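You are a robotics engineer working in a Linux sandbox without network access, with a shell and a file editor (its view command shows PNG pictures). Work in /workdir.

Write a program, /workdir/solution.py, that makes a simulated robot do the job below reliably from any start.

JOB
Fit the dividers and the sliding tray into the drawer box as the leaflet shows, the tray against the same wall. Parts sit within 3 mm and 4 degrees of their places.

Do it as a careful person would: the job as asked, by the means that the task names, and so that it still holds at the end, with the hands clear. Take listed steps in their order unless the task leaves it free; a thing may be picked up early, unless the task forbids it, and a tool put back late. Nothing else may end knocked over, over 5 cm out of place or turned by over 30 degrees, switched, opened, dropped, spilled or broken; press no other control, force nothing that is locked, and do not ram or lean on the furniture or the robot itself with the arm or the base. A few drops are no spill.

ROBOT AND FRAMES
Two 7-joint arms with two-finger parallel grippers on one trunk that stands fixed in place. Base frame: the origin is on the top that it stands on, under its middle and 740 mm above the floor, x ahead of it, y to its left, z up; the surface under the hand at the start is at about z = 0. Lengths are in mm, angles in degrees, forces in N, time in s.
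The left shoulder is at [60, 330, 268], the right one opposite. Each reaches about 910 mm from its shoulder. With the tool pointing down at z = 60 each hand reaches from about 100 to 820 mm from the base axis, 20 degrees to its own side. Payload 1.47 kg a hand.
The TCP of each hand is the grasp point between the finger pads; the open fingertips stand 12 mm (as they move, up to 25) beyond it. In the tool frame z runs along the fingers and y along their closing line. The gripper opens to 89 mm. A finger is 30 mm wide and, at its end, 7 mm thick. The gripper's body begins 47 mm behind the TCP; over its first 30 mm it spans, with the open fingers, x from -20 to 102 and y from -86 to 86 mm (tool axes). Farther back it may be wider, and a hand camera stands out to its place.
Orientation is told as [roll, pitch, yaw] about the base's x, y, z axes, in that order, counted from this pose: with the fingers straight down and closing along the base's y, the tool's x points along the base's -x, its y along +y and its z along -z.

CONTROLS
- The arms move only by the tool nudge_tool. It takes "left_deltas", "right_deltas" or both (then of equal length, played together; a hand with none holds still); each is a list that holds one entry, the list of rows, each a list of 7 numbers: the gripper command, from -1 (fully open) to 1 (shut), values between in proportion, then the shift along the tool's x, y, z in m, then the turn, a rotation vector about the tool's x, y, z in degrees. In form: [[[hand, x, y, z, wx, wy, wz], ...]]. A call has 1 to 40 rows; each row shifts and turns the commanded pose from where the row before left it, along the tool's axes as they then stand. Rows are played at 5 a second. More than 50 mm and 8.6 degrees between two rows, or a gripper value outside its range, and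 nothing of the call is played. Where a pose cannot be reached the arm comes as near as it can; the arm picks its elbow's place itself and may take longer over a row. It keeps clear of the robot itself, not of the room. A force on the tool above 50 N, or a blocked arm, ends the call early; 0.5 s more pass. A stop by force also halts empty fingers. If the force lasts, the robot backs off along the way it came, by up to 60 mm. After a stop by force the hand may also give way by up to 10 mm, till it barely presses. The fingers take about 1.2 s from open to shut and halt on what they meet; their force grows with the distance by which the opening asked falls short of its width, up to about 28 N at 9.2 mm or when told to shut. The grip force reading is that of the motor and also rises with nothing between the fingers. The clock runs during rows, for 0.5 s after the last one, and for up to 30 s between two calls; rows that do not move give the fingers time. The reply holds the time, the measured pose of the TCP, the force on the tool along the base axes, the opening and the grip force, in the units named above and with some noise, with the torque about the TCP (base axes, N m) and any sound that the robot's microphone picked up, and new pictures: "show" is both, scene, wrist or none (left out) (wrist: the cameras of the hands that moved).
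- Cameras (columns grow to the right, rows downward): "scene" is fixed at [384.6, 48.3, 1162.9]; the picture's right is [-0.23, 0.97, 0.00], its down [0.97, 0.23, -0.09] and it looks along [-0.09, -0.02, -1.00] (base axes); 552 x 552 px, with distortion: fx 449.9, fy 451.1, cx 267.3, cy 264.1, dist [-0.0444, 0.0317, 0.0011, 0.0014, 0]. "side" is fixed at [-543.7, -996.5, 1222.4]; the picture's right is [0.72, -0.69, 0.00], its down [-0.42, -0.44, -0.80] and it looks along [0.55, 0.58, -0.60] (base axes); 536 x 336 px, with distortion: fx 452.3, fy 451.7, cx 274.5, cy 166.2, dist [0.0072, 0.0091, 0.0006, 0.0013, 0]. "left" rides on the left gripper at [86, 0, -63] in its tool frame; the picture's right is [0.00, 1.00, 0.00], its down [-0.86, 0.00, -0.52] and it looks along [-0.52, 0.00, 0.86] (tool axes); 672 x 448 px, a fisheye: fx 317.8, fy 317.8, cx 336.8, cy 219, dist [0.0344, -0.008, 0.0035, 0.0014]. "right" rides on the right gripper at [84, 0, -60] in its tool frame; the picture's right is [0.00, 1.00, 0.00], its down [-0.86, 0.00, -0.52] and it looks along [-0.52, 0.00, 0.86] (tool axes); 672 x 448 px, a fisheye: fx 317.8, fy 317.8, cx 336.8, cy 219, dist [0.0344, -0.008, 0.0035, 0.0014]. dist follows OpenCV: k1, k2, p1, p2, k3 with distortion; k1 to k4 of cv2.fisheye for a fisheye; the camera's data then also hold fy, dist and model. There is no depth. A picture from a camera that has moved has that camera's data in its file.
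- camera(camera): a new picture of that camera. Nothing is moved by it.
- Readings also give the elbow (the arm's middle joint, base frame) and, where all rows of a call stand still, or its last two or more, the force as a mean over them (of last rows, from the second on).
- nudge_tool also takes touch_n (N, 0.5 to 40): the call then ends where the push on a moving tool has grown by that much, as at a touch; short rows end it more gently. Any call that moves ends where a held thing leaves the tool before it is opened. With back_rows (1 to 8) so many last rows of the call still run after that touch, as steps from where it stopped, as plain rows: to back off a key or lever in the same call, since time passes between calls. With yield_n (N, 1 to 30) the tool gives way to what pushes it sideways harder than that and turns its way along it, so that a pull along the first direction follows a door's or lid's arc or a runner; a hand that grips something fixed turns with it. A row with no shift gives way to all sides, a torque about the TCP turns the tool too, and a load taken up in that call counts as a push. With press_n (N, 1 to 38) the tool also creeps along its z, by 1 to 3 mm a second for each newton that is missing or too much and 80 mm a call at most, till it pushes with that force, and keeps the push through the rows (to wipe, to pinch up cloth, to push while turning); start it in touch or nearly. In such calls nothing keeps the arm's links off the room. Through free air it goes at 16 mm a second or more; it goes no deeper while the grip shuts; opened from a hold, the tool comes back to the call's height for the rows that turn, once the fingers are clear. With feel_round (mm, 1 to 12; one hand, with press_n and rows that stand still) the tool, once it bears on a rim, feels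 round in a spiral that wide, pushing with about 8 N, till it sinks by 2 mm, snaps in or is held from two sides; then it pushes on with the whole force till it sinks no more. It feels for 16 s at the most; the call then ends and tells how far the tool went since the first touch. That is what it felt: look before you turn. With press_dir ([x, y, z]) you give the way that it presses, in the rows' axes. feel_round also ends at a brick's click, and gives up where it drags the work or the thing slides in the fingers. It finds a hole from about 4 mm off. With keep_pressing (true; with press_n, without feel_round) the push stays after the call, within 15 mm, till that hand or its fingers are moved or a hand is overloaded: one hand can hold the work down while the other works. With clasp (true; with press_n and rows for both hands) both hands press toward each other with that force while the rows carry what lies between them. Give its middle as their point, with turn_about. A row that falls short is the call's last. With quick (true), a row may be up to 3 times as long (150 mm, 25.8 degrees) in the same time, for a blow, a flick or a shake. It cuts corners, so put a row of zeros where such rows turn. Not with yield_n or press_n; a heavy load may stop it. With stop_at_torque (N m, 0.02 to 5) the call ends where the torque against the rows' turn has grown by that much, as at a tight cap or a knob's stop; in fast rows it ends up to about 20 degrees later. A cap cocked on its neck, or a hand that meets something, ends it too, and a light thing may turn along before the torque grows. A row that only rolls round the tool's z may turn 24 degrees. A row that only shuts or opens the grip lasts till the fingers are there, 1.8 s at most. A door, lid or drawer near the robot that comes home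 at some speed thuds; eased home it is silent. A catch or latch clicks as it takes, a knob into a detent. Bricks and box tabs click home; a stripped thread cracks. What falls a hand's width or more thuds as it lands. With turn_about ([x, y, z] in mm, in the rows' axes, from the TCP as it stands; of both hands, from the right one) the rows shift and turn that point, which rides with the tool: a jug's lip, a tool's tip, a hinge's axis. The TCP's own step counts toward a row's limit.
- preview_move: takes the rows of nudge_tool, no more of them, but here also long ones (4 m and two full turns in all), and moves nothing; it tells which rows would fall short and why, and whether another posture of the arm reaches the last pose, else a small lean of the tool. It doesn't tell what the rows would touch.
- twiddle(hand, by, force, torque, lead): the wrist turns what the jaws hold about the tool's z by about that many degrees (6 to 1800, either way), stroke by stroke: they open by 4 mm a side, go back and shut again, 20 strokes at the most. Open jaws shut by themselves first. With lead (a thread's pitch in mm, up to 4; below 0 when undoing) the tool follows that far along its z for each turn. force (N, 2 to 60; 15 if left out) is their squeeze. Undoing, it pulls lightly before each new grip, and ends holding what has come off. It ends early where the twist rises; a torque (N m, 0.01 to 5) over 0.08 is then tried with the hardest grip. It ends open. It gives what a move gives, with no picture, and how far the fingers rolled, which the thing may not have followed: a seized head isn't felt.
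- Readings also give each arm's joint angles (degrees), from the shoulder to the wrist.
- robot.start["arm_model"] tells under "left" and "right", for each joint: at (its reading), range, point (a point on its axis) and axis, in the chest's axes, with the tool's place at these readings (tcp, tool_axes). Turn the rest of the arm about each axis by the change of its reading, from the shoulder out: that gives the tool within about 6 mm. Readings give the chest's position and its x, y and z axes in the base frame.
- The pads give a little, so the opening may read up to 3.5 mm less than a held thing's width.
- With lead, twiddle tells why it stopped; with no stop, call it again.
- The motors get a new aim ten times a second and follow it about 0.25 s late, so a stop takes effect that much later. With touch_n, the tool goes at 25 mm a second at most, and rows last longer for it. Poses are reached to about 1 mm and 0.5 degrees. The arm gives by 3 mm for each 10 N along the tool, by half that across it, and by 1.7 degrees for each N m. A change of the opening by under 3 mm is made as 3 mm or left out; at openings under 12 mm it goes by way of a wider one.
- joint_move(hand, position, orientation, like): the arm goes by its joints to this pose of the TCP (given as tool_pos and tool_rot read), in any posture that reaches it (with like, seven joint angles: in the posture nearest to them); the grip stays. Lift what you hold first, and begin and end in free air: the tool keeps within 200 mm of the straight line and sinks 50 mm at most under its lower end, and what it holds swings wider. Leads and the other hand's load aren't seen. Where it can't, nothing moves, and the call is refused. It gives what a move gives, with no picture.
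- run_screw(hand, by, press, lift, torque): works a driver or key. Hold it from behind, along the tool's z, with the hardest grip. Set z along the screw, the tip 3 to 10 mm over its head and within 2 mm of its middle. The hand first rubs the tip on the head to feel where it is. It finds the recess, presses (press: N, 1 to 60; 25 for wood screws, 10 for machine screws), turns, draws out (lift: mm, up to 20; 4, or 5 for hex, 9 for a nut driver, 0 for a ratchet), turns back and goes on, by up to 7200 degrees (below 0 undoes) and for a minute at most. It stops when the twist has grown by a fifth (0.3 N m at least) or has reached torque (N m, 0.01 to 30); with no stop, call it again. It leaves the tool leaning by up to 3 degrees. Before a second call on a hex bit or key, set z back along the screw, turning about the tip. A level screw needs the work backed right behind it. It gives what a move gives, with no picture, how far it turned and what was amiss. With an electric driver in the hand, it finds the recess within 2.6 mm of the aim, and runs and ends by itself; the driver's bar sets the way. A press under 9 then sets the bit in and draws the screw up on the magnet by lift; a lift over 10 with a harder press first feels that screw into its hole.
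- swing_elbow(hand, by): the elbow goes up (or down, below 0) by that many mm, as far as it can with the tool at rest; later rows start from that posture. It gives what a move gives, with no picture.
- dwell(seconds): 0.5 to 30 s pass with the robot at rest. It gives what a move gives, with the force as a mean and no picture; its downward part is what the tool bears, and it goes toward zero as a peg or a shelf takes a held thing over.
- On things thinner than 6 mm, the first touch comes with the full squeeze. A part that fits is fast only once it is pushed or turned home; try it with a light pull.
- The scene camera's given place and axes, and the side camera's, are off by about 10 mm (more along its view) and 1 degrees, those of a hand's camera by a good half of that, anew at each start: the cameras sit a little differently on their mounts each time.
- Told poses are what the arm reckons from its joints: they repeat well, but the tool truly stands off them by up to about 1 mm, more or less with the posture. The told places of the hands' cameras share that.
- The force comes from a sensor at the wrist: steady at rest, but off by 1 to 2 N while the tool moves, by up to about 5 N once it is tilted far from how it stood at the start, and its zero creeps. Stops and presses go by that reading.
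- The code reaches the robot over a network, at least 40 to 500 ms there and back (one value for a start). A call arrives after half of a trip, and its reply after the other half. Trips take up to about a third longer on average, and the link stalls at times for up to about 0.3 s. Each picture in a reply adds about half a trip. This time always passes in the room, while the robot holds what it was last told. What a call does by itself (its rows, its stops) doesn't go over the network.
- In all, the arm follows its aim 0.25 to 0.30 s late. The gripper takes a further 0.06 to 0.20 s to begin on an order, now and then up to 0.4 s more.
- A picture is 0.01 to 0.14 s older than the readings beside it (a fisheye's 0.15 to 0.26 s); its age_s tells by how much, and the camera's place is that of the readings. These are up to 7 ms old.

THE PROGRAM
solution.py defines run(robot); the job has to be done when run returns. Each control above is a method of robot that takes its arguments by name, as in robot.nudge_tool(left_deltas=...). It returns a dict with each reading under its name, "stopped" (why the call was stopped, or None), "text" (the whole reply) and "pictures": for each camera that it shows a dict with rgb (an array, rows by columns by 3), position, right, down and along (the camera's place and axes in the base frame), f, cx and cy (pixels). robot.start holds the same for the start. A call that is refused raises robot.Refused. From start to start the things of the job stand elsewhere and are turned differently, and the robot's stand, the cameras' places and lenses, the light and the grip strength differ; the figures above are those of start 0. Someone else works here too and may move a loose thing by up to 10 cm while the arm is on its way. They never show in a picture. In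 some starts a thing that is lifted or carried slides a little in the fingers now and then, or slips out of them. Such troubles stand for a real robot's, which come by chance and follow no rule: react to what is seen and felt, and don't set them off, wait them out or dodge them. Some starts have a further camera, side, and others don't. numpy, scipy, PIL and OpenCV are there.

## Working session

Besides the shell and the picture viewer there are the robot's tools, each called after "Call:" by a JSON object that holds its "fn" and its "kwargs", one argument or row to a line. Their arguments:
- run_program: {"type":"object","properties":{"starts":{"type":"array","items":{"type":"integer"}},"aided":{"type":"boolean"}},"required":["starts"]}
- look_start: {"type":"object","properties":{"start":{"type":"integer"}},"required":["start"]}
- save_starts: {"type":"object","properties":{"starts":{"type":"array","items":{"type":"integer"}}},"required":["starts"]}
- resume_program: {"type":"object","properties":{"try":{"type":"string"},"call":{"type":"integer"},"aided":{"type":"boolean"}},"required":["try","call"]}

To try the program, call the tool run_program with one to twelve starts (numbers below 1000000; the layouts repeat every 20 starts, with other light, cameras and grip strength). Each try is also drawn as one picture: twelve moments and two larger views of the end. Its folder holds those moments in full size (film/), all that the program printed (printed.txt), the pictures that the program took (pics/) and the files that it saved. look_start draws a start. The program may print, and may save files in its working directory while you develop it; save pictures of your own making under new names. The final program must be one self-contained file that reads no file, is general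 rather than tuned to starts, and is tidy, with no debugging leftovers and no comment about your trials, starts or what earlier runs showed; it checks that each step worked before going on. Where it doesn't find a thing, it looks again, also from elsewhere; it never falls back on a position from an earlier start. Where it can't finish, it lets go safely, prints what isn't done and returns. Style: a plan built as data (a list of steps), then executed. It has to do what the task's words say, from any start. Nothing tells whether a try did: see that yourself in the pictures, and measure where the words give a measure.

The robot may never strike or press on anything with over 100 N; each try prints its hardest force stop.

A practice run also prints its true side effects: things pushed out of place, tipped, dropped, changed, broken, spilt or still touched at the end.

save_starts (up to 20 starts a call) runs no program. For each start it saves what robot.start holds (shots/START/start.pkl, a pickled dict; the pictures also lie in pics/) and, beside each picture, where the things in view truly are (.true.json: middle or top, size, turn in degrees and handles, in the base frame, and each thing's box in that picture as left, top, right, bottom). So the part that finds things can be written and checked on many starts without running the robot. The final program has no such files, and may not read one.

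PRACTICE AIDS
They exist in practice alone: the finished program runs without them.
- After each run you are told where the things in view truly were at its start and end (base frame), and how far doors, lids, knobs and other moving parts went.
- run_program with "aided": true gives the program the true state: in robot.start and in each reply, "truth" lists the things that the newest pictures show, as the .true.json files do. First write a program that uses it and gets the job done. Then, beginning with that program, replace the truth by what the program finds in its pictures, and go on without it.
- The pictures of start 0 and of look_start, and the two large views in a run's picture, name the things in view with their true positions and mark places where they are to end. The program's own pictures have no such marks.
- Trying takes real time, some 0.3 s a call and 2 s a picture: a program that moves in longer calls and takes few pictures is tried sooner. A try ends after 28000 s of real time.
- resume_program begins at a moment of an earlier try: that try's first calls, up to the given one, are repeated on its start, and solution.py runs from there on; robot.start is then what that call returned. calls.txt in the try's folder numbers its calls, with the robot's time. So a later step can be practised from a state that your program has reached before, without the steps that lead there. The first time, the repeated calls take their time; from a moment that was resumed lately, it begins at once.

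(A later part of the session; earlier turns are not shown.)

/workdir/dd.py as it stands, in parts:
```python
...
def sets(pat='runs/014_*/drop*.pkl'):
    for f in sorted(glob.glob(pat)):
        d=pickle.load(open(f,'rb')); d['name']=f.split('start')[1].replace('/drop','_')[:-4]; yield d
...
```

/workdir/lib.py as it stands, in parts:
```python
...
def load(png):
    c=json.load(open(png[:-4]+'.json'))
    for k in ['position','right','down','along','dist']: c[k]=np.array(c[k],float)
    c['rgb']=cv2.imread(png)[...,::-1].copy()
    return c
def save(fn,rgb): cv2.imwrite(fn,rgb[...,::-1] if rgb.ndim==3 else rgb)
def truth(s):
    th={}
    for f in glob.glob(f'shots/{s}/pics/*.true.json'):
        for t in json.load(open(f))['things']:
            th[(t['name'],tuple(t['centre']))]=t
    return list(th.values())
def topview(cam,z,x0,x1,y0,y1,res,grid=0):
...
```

```bash
cd /workdir && cat dd.py vt.py exp.py summ.py; ls ex; cat ex/e20.py; cat ex/e21.py; ls runs | tail -30
```

```text
import pickle,glob,numpy as np
def sets(pat='runs/014_*/drop*.pkl'):
    for f in sorted(glob.glob(pat)):
        d=pickle.load(open(f,'rb')); d['name']=f.split('start')[1].replace('/drop','_')[:-4]; yield d
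def odd(d):
    by=d['hosts']['box'][1]; out=[]
    for t in d['truth']:
        if t['name']!=d['part']: continue
        c=np.array(t['centre']); 
        home=t['tilt']==0 and (c[2] in (35,27,43,85) or c[2] in(30,83) and False) and abs((t['yaw']+45)%90-45)<2
        if not home: out.append(t)
    return out
if __name__=='__main__':
    for d in sets():
        by=d['hosts']['box'][1]
        print(d['name'],d['part'][:6],len(d['views']),'at',(d['at'][:3]-[0,by,0]).round(),[((np.array(t['centre'])-[0,by,0]).round().tolist(),t['yaw'],t['tilt'],t['foot_top_z']) for t in odd(d)])
import numpy as np,json,cv2,glob,time
exec(''.join(open(f'/workdir/src/{n}.py').read() for n in ['a_head','b_geom','c_vision']))
import lib, ds
TOLD={'left':np.array([86,0,-63.]),'right':np.array([84,0,-60.])}
def view(f,mount,gap=20):
    c=lib.load(f); C=np.stack([c['right'],c['down'],c['along']],1)
    T=np.array([[0,1,0],[-.856,0,-.517],[-.517,0,.856]]).T
    R=C@T.T; p=c['position']-R@TOLD['left' if 'left' in f else 'right']
    h=np.r_[p,angles_of(R@np.diag([-1,1,-1]))]; v=View(c,mount,h,gap); v.hand=h; return v
def draw(v,items,sc=2,mask=True):
    im=v.picture['rgb'].copy()
    if mask: im[v.clear==0]=im[v.clear==0]*.6+[0,80,0]
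    im=cv2.resize(im,None,fx=sc,fy=sc,interpolation=cv2.INTER_CUBIC)
    for o,p in items:
        for u in (v.project(to_base(p,o.points))+.5)*sc-.5:
            if abs(u).max()<5000: cv2.circle(im,tuple(np.round(u*16).astype(int).tolist()),16,(255,0,255),-1,cv2.LINE_AA,4)
    return im
def boxy(s): return [t for t in lib.truth(s%20) if t['name']=='drawer box'][0]['centre'][1]
np.set_printoptions(precision=2,suppress=True,linewidth=200)
import sys
src=''.join(open(f'/workdir/src/{n}.py').read() for n in sys.argv[2:] or ['a_head','b_geom','c_vision','d_arm'])
open('/workdir/solution.py','w').write(src+open('/workdir/src/z_dev.py').read()+open(sys.argv[1]).read())
import sys,re,glob
for d in sorted(glob.glob(f'runs/{sys.argv[1]}_start*')):
    out=d.split('start')[1]+' '
    for l in open(d+'/log.txt'):
        w=l.split()
        if l.startswith('=== step'): out+=f' |{w[2]}:'
        elif l.startswith('SNAG'): out+='S'
        elif l.startswith('sunk'): out+='v%.0f'%float(w[1])
        elif l.startswith('pressed'): out+=' p%.0f'%float(w[1])
        elif l.startswith('TROUBLE'): out+=' T(%s)'%' '.join(w[-3:])
        elif l.startswith('TRAY'): out+=' tray'+','.join(re.findall(r'\[(.*?)\]',l)[0].split()[:2])
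        elif l.startswith('STIR'): out+='o' if float(w[1])<3 else 'O'
    print(out)
e1.py
e2.py
e20.py
e21.py
import pickle
def survey(job, step, tag):
    arm = job.busy; at = arm.pose.copy(); arm.grip = -1.0
    cy = at[1]; out = []; truth = {}
    for x, y, yaw in ((440, -80, 180), (440, 80, 180), (330, 0, 180), (320, -40, 90), (400, 40, 270)):
        try: v = arm.look_from(pose_of(x, cy + y, 260, yaw=yaw), 260)
        except Trouble: log("unreached"); continue
        out.append(dict(picture=v.picture, hand=arm.pose.copy(), gap=arm.gap))
        for t in arm.reply.get("truth", []): truth[(t["name"], *t["centre"])] = t
    pickle.dump(dict(views=out, mount=arm.mount.copy(), hue=arm.pale_hue, part=step.part.name, at=at, hosts=dict(job.hosts), truth=list(truth.values()), arm=arm.name, step=PLAN.index(step)), open(f"drop{tag}.pkl", "wb"))
def run(robot):
    robot = Butterfingers(robot); rng = robot.rng
    job = Job(robot); mode = rng.integers(3)
    near, far = (4, 14), (14, 34)
    script = [[(0, near), (2, near), (7, near), (6, near), (1, far)],
              [(0, None), (1, None), (2, None), (3, near), (4, far), (6, (10, 26))],
              [(i, None) for i in range(7)] + [(7, (8, 20)), (8, (16, 30)), (9, (26, 45))]][mode]
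    print("mode", mode)
    pick = job.pick
    for n, (i, fuse) in enumerate(script):
        step = PLAN[i]
        def armed(*a):
            pick(*a); robot.fuse = int(rng.integers(*fuse)) - 4 if fuse else None
        job.pick = armed
        if i >= 7 and "tray" not in job.hosts: job.hosts["tray"] = job.seat(TRAY_STEP)
        try: job.fit(step)
        except Dropped: survey(job, step, n)
        except Trouble as t:
            print(t); job.put_back(job.busy)
        robot.fuse = None
def run(robot):
    r = Arm(robot, "right", -1)
    r.travel(pose_of(330, -330, 260, yaw=180), 300)
    for k, p in enumerate((pose_of(335, -185, 150, yaw=180), pose_of(320, -170, 135, pitch=-20, yaw=180))):
        try: r.look_from(p, 200)
        except Trouble as t: print(t)
        print(r.pose)
    robot.camera(camera="left")
    for t in r.reply["truth"]:
        if "long" in t["name"] or "box" in t["name"]: print(t)
012_start119
012_start120
012_start121
012_start122
012_start123
013_start112
013_start113
013_start115
013_start117
013_start119
013_start120
013_start123
013_start124
013_start125
013_start126
013_start127
013_start128
014_start130
014_start131
014_start132
014_start133
014_start134
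014_start135
014_start136
014_start137
014_start138
014_start139
014_start140
014_start141
015_start130
```

```bash
cd /workdir && python3 dd.py | cut -c1-200; python3 - <<'E'
import cv2,glob,numpy as np
fs=[f'shots/{s}/pics/000_scene.png' for s in (0,1,2,3,5,7,9,12)]
import os
print(os.listdir('shots/0'),os.listdir('shots/0/pics'))
ims=[cv2.resize(cv2.imread(f),(480,480)) for f in fs]
cv2.imwrite('tmp/m.png',np.vstack([np.hstack(ims[:4]),np.hstack(ims[4:])]))
E
```

```text
131_0 long d 5 at [359. 137. 182.] [([362.0, 208.0, 60.0], -12.0, 90, [57.0, 63.0])]
131_1 cross  5 at [392.  96. 186.] [([371.0, 201.0, 35.0], 0.0, 6, [12.0, 57.0]), ([382.0, 174.0, 41.0], 0.0, 125, [26.0, 57.0])]
131_2 tray d 5 at [ 441. -338.  166.] []
131_3 slidin 5 at [ 386. -156.  171.] [([368.0, -223.0, 30.0], -90.0, 0, [12.0, 48.0])]
131_4 long d 5 at [409.  65. 182.] [([361.0, 181.0, 32.0], 0.0, 143, [12.0, 52.0]), ([382.0, 220.0, 76.0], -52.0, 76, [18.0, 134.0])]
132_1 long d 5 at [383. 270. 182.] [([355.0, 397.0, 28.0], -14.0, 115, [0.0, 56.0])]
132_3 cross  5 at [397.  59. 181.] [([381.0, 159.0, 49.0], 0.0, 0, [26.0, 71.0]), ([371.0, 341.0, 35.0], 0.0, 5, [12.0, 57.0])]
132_4 cross  5 at [382.  28. 151.] [([381.0, 158.0, 49.0], 0.0, 0, [26.0, 71.0]), ([371.0, 340.0, 35.0], 0.0, 5, [12.0, 57.0])]
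132_5 slidin 5 at [381.  35. 171.] [([380.0, 57.0, 83.0], -90.0, 0, [65.0, 101.0])]
133_0 long d 5 at [369. 270. 103.] []
133_3 cross  5 at [369. 234. 182.] []
133_4 cross  5 at [380.  29. 149.] []
133_5 slidin 5 at [381.  35. 159.] [([398.0, 74.0, 104.0], -90.0, 10, [65.0, 142.0])]
134_7 tray d 5 at [318. -51. 168.] [([361.0, -225.0, 15.0], -35.0, 90, [12.0, 18.0])]
134_8 tray d 5 at [381.  88. 152.] [([361.0, -225.0, 15.0], -35.0, 90, [12.0, 18.0])]
134_9 tray d 5 at [440.  87. 138.] [([361.0, -225.0, 15.0], -35.0, 90, [12.0, 18.0])]
135_0 long d 5 at [355. 109. 181.] [([365.0, 226.0, 48.0], 0.0, 25, [26.0, 69.0])]
135_1 cross  5 at [370. 197. 116.] [([371.0, 235.0, 35.0], 0.0, 6, [12.0, 57.0])]
135_2 tray d 5 at [ 309. -192.  167.] [([340.0, -239.0, 20.0], 15.0, 90, [17.0, 23.0])]
135_3 slidin 5 at [ 391. -101.  170.] [([383.0, -96.0, 72.0], -57.0, 90, [20.0, 124.0])]
135_4 long d 5 at [412.  35. 183.] [([365.0, 226.0, 48.0], 0.0, 26, [26.0, 69.0]), ([366.0, 76.0, 72.0], -26.0, 88, [20.0, 124.0])]
136_7 tray d 5 at [324.  31. 168.] [([355.0, -70.0, 80.0], 65.0, 0, [65.0, 95.0])]
136_8 tray d 5 at [382.  32. 165.] [([379.0, 12.0, 114.0], 87.0, 5, [95.0, 133.0]), ([355.0, -70.0, 80.0], 65.0, 0, [65.0, 95.0])]
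136_9 tray d 5 at [440.  88. 135.] [([379.0, 12.0, 114.0], 87.0, 5, [95.0, 133.0]), ([355.0, -70.0, 80.0], 65.0, 0, [65.0, 95.0])]
137_0 long d 5 at [360. 161. 182.] [([351.0, 252.0, 49.0], -3.0, 0, [26.0, 71.0])]
137_1 cross  5 at [371. 197.  97.] []
137_2 tray d 5 at [ 301. -338.  168.] []
137_3 slidin 5 at [ 371. -100.  170.] [([349.0, -146.0, 126.0], 89.0, 2, [104.0, 149.0])]
137_4 long d 5 at [421. -53. 184.] [([351.0, 252.0, 49.0], -3.0, 0, [26.0, 71.0]), ([400.0, -0.0, 23.0], -65.0, 90, [20.0, 26.0])]
138_3 cross  5 at [371. 233. 182.] []
138_4 cross  5 at [416.  29. 181.] [([395.0, 45.0, 101.0], 3.0, 13, [51.0, 152.0])]
138_5 slidin 5 at [409.  35. 171.] [([384.0, 70.0, 100.0], -89.0, 13, [55.0, 145.0])]
139_7 tray d 5 at [321.  34. 167.] [([316.0, -19.0, 79.0], 77.0, 18, [50.0, 107.0])]
139_8 tray d 5 at [381.  33. 168.] [([316.0, -19.0, 79.0], 76.0, 18, [50.0, 107.0]), ([381.0, -10.0, 67.0], -90.0, 118, [19.0, 115.0])]
139_9 tray d 5 at [438.  88. 133.] [([316.0, -19.0, 79.0], 76.0, 18, [50.0, 107.0]), ([381.0, -10.0, 67.0], -90.0, 118, [19.0, 115.0])]
140_7 tray d 5 at [ 312. -135.  168.] [([308.0, -223.0, 27.0], 25.0, 0, [12.0, 42.0])]
140_8 tray d 5 at [383.  86. 133.] [([382.0, 87.0, 106.0], 91.0, 8, [85.0, 128.0])]
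140_9 tray d 5 at [440.  85. 132.] [([384.0, 88.0, 106.0], 90.0, 8, [85.0, 128.0])]
141_3 cross  5 at [394.  88. 182.] [([381.0, 165.0, 33.0], 0.0, 28, [12.0, 54.0])]
141_4 cross  5 at [382.  29. 150.] [([381.0, 165.0, 33.0], 0.0, 28, [12.0, 54.0])]
141_5 slidin 5 at [ 388. -129.  170.] [([374.0, -265.0, 30.0], 88.0, 180, [12.0, 48.0])]
['start.pkl', 'pics'] ['000_scene.png', '000_left.json', '000_left.png', '000_side.true.json', '000_scene.json', '000_scene.true.json', '000_right.true.json', '000_right.png', '000_left.true.json', '000_side.json', '000_right.json', '000_side.png']
```

View /workdir/tmp/m.png

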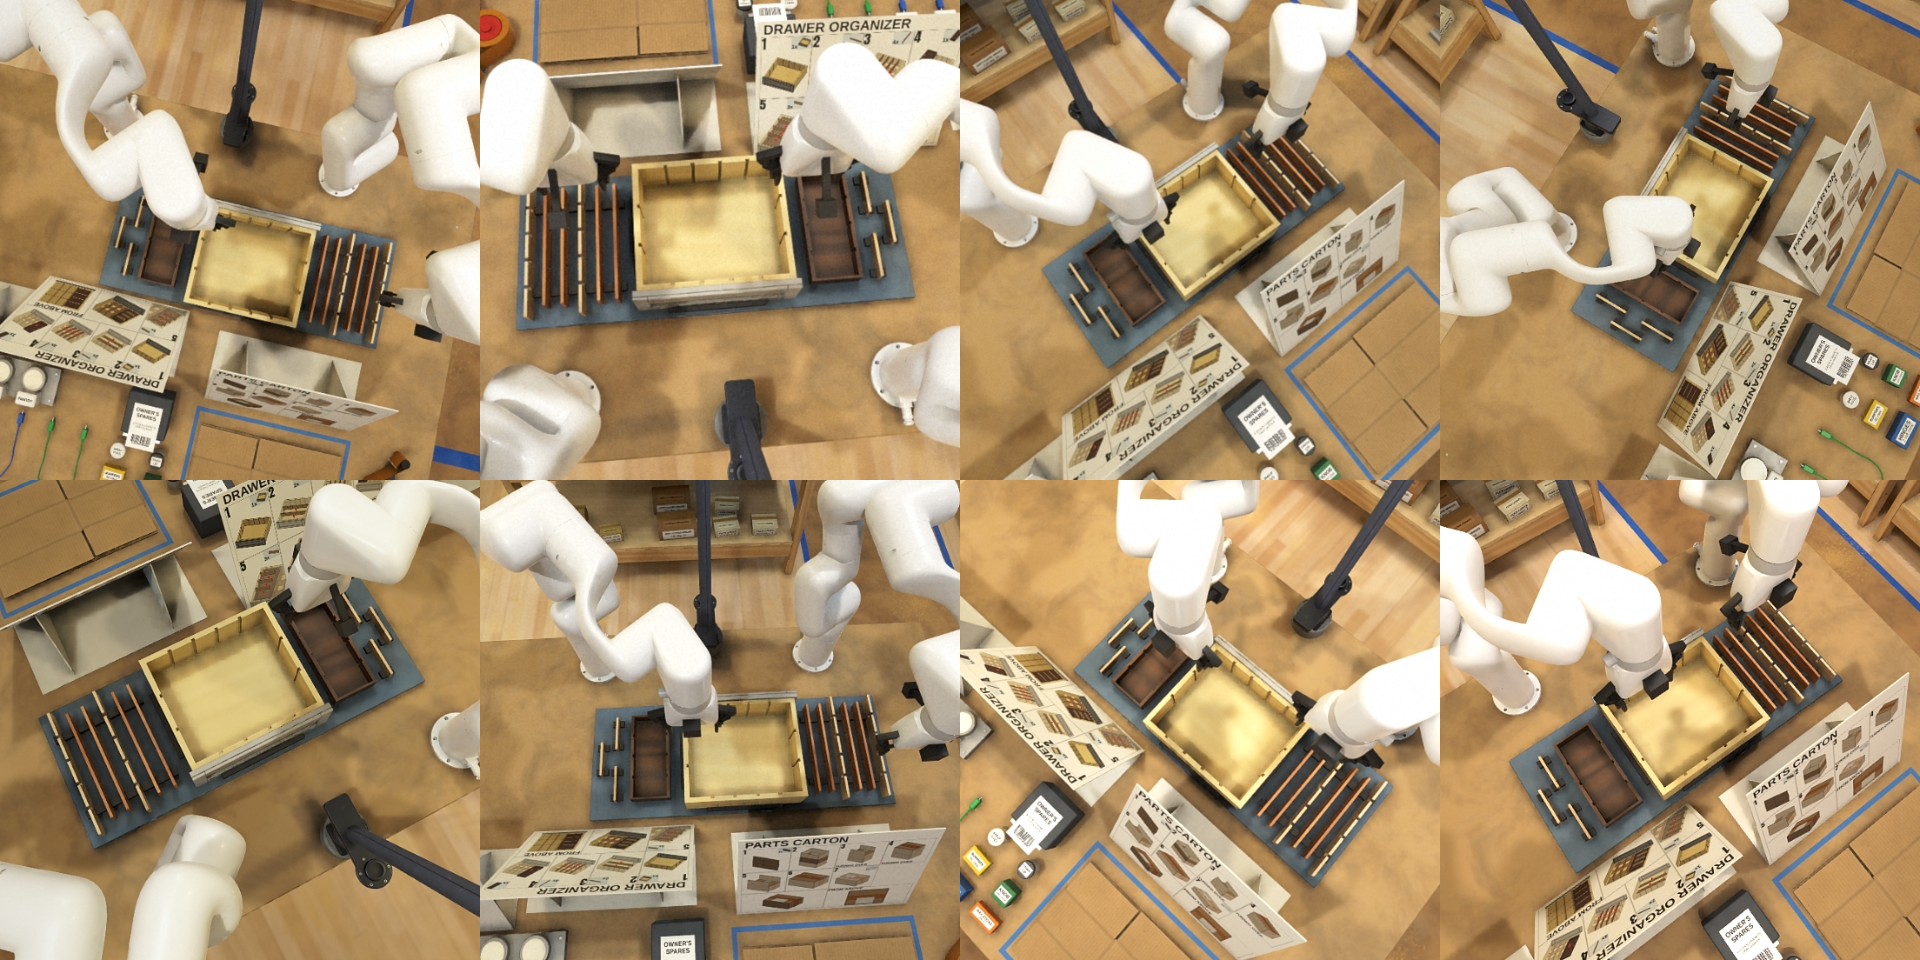

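```bash
cd /workdir && python3 - <<'E'
import json,glob,numpy as np,cv2,lib
for s in range(20):
    T={}
    for f in glob.glob(f'shots/{s}/pics/*.true.json'):
        d=json.load(open(f)); d=d if isinstance(d,list) else d.get('things',d)
        for t in d: T[(t['name'],*t['centre'])]=t
    by=[t for t in T.values() if t['name']=='drawer box'][0]['centre'][1]
    print(s,by,[(t['name'][:12],t['centre'][0],t['centre'][1]-by,t['size'][:2]) for t in T.values() if 'divider' not in t['name'] and 'tray' not in t['name'] and 'drawer box' not in t['name'] and t['centre'][0]<560])
E
cat lib.py | head -40
```

```text
0 124.0 [('drawer kit b', 371.0, 0.0, [820.0, 320.0])]
1 24.0 [('drawer kit b', 371.0, 0.0, [820.0, 320.0])]
2 74.0 [('drawer kit b', 371.0, 0.0, [820.0, 320.0])]
3 -76.0 [('drawer kit b', 371.0, 0.0, [820.0, 320.0])]
4 24.0 [('drawer kit b', 371.0, 0.0, [820.0, 320.0])]
5 74.0 [('drawer kit b', 371.0, 0.0, [820.0, 320.0])]
6 24.0 [('drawer kit b', 371.0, 0.0, [820.0, 320.0])]
7 74.0 [('drawer kit b', 371.0, 0.0, [820.0, 320.0])]
8 24.0 [('drawer kit b', 371.0, 0.0, [820.0, 320.0])]
9 24.0 [('drawer kit b', 371.0, 0.0, [820.0, 320.0])]
10 -26.0 [('drawer kit b', 371.0, 0.0, [820.0, 320.0])]
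11 24.0 [('drawer kit b', 371.0, 0.0, [820.0, 320.0])]
12 -26.0 [('drawer kit b', 371.0, 0.0, [820.0, 320.0])]
13 24.0 [('drawer kit b', 371.0, 0.0, [820.0, 320.0])]
14 24.0 [('drawer kit b', 371.0, 0.0, [820.0, 320.0])]
15 124.0 [('drawer kit b', 371.0, 0.0, [820.0, 320.0])]
16 24.0 [('drawer kit b', 371.0, 0.0, [820.0, 320.0])]
17 -76.0 [('drawer kit b', 371.0, 0.0, [820.0, 320.0])]
18 24.0 [('drawer kit b', 371.0, 0.0, [820.0, 320.0])]
19 24.0 [('drawer kit b', 371.0, 0.0, [820.0, 320.0])]
import numpy as np, cv2, json, pickle, glob
def project(cam, P):
    P=np.asarray(P,float)
    d=P-np.asarray(cam['position'])
    x=d@np.asarray(cam['right']); y=d@np.asarray(cam['down']); z=d@np.asarray(cam['along'])
    k=cam['dist']
    if cam['model']=='fisheye':
        r=np.hypot(x,y); th=np.arctan2(r,z); t2=th*th
        td=th*(1+t2*(k[0]+t2*(k[1]+t2*(k[2]+t2*k[3]))))
        s=td/np.maximum(r,1e-9); u=x*s; v=y*s
    else:
        a=x/z;b=y/z;r2=a*a+b*b
        g=1+r2*(k[0]+r2*(k[1]+r2*k[4]))
        u=a*g+2*k[2]*a*b+k[3]*(r2+2*a*a); v=b*g+k[2]*(r2+2*b*b)+2*k[3]*a*b
    return np.stack([cam['f']*u+cam['cx'],cam['fy']*v+cam['cy']],-1)
def warp(cam,o,eu,ev,nu,nv):
    U,V=np.meshgrid(np.arange(nu),np.arange(nv))
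    P=np.asarray(o)+U[...,None]*np.asarray(eu)+V[...,None]*np.asarray(ev)
    uv=project(cam,P).astype(np.float32)
    return cv2.remap(cam['rgb'],uv[...,0],uv[...,1],cv2.INTER_CUBIC)
def load(png):
    c=json.load(open(png[:-4]+'.json'))
    for k in ['position','right','down','along','dist']: c[k]=np.array(c[k],float)
    c['rgb']=cv2.imread(png)[...,::-1].copy()
    return c
def save(fn,rgb): cv2.imwrite(fn,rgb[...,::-1] if rgb.ndim==3 else rgb)
def truth(s):
    th={}
    for f in glob.glob(f'shots/{s}/pics/*.true.json'):
        for t in json.load(open(f))['things']:
            th[(t['name'],tuple(t['centre']))]=t
    return list(th.values())
def topview(cam,z,x0,x1,y0,y1,res,grid=0):
    # rows: x increasing downward ; cols: y increasing to the right (as the hand camera sees at yaw 0)
    im=warp(cam,[x0,y0,z],[0,res,0],[res,0,0],int((y1-y0)/res),int((x1-x0)/res))
    if grid:
        for x in np.arange(np.ceil(x0/grid)*grid,x1,grid):
            v=int((x-x0)/res); cv2.line(im,(0,v),(8,v),(255,0,0),1); cv2.putText(im,'%d'%x,(10,v+4),0,0.4,(255,0,0),1)
        for y in np.arange(np.ceil(y0/grid)*grid,y1,grid):
            u=int((y-y0)/res); cv2.line(im,(u,0),(u,8),(255,0,0),1); cv2.putText(im,'%d'%y,(u-10,20),0,0.4,(255,0,0),1)
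```

```bash
cd /workdir && python3 - <<'E'
import json,glob,numpy as np,cv2,lib,os
ims=[]
for s in range(20):
    by=[t for t in lib.truth(s) if t['name']=='drawer box'][0]['centre'][1]
    f=f'shots/{s}/pics/000_side.png'
    if not os.path.exists(f): f=f'shots/{s}/pics/000_scene.png'
    im=lib.topview(lib.load(f),0,50,700,by-750,by+750,3.2)
    for y in (-480,480): cv2.line(im,(int((750+y)/3.2),int((227-50)/3.2)),(int((750+y)/3.2),int((515-50)/3.2)),(255,0,255),1)
    cv2.putText(im,str(s),(5,15),0,.5,(255,255,255),1)
    ims.append(im)
lib.save('tmp/m.png',np.vstack([np.hstack(ims[i:i+4]) for i in range(0,20,4)]))
E
```

```text
(no output)
```

View /workdir/tmp/m.png

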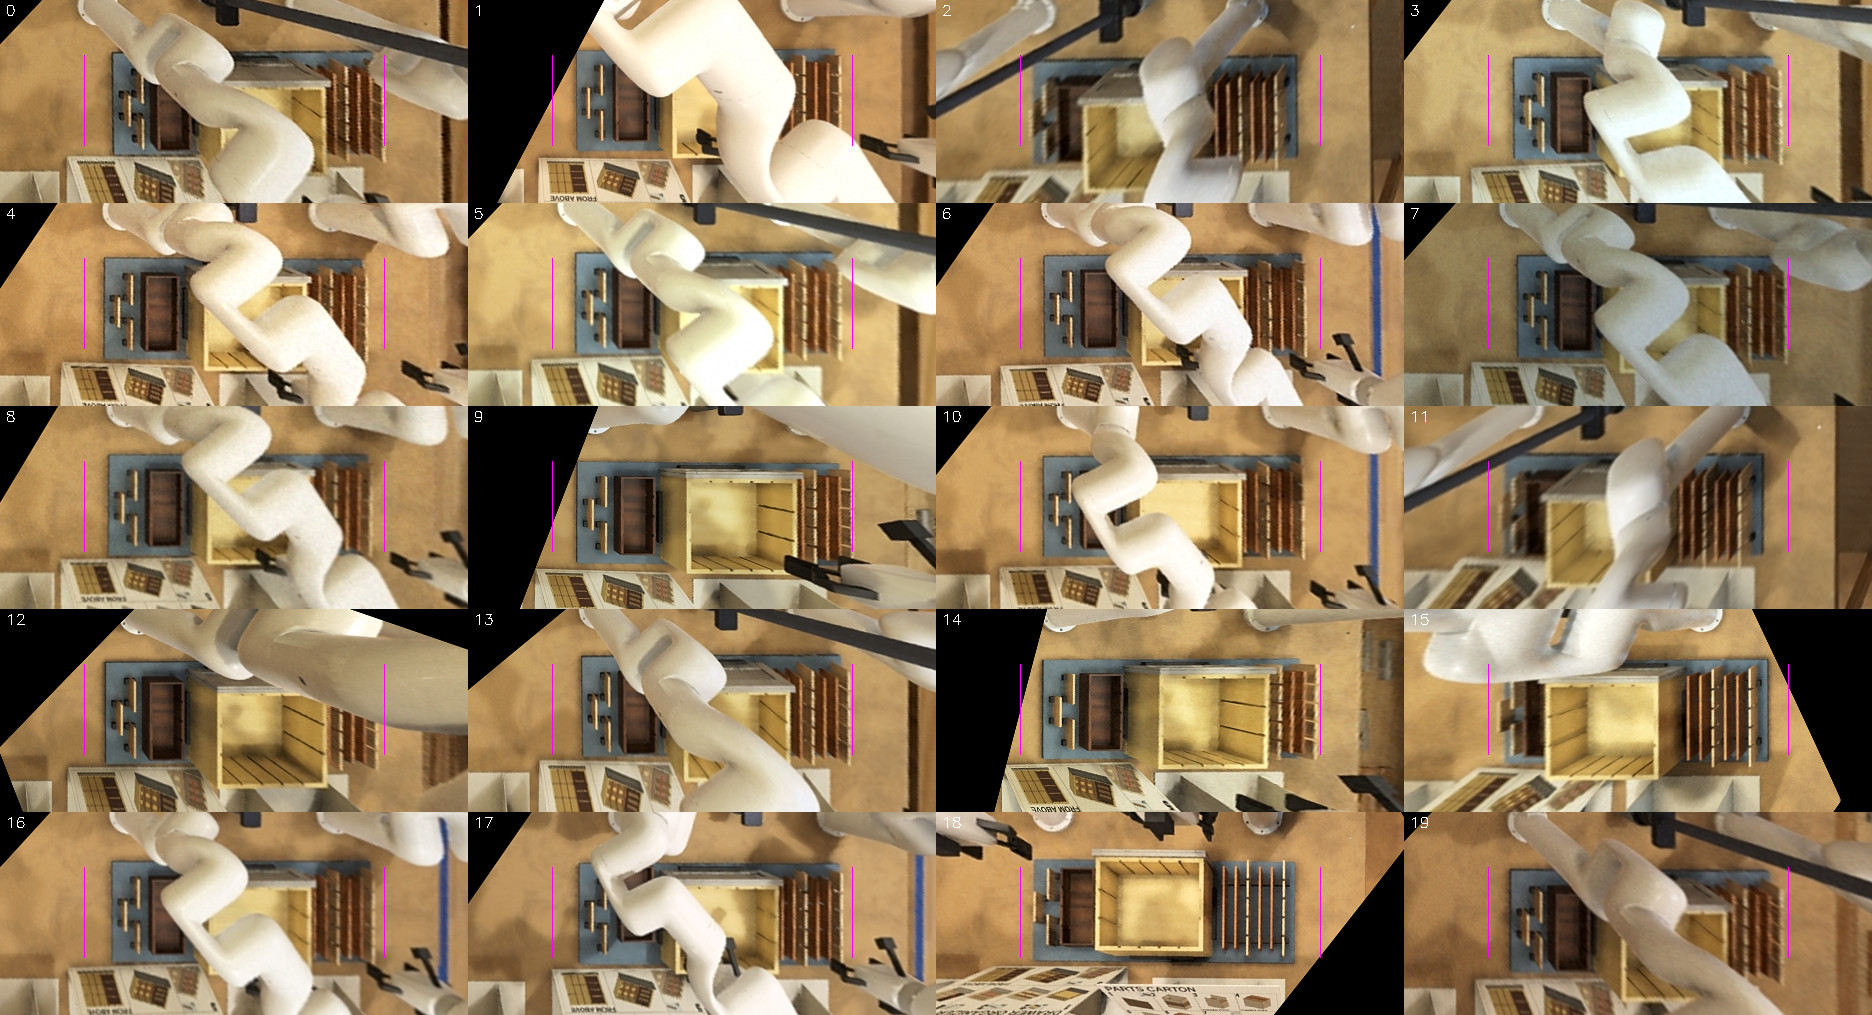

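```bash
cd /workdir && python3 - <<'E'
import dd,cv2,numpy as np
D={d['name']:d for d in dd.sets()}
rows=[]
for n in ('131_0','135_0','137_4','131_1'):
    rows.append(np.hstack([D[n]['views'][i]['picture']['rgb'] for i in (1,2,4)]))
cv2.imwrite('tmp/m.png',np.vstack(rows)[...,::-1])
print(D['131_0']['truth'])
E
```

```text
[{'name': 'long divider', 'centre': [362.0, 230.0, 60.0], 'size': [288.0, 6.0, 45.0], 'yaw': -12.0, 'tilt': 90, 'foot_top_z': [57.0, 63.0]}, {'name': 'long divider', 'centre': [371.0, 401.0, 35.0], 'size': [288.0, 6.0, 45.0], 'yaw': 0.0, 'tilt': 0, 'foot_top_z': [12.0, 57.0]}, {'name': 'cross divider', 'centre': [371.0, 221.0, 35.0], 'size': [248.0, 6.0, 45.0], 'yaw': 0.0, 'tilt': 0, 'foot_top_z': [12.0, 57.0]}, {'name': 'cross divider', 'centre': [371.0, 257.0, 35.0], 'size': [248.0, 6.0, 45.0], 'yaw': 0.0, 'tilt': 0, 'foot_top_z': [12.0, 57.0]}, {'name': 'cross divider', 'centre': [371.0, 329.0, 35.0], 'size': [248.0, 6.0, 45.0], 'yaw': 0.0, 'tilt': 0, 'foot_top_z': [12.0, 57.0]}, {'name': 'cross divider', 'centre': [371.0, 365.0, 35.0], 'size': [248.0, 6.0, 45.0], 'yaw': 0.0, 'tilt': 0, 'foot_top_z': [12.0, 57.0]}, {'name': 'sliding tray', 'centre': [371.0, -221.0, 30.0], 'size': [104.0, 234.0, 36.0], 'yaw': -90.0, 'tilt': 0, 'foot_top_z': [12.0, 48.0]}, {'name': 'tray divider', 'centre': [301.0, -314.0, 27.0], 'size': [93.0, 6.0, 30.0], 'yaw': 0.0, 'tilt': 0, 'foot_top_z': [12.0, 42.0]}, {'name': 'tray divider', 'centre': [441.0, -314.0, 27.0], 'size': [93.0, 6.0, 30.0], 'yaw': 0.0, 'tilt': 0, 'foot_top_z': [12.0, 42.0]}, {'name': 'tray divider', 'centre': [371.0, -354.0, 27.0], 'size': [93.0, 6.0, 30.0], 'yaw': 0.0, 'tilt': 0, 'foot_top_z': [12.0, 42.0]}, {'name': 'drawer box', 'centre': [371.0, 24.0, 62.0], 'size': [320.0, 283.0, 100.0], 'yaw':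 -90.0, 'tilt': 0, 'foot_top_z': [12.0, 112.0]}, {'name': 'drawer kit board', 'centre': [371.0, 24.0, 13.0], 'size': [820.0, 320.0, 26.0], 'yaw': -90.0, 'tilt': 0, 'foot_top_z': [0.0, 26.0]}, {'name': 'carton leaflet', 'centre': [676.0, 195.0, 133.0], 'size': [420.0, 193.0, 265.0], 'yaw': 90.0, 'tilt': 0, 'foot_top_z': [0.0, 265.0]}, {'name': 'drawer leaflet', 'centre': [652.0, -325.0, 133.0], 'size': [420.0, 193.0, 265.0], 'yaw': -92.0, 'tilt': 0, 'foot_top_z': [0.0, 265.0]}]
```

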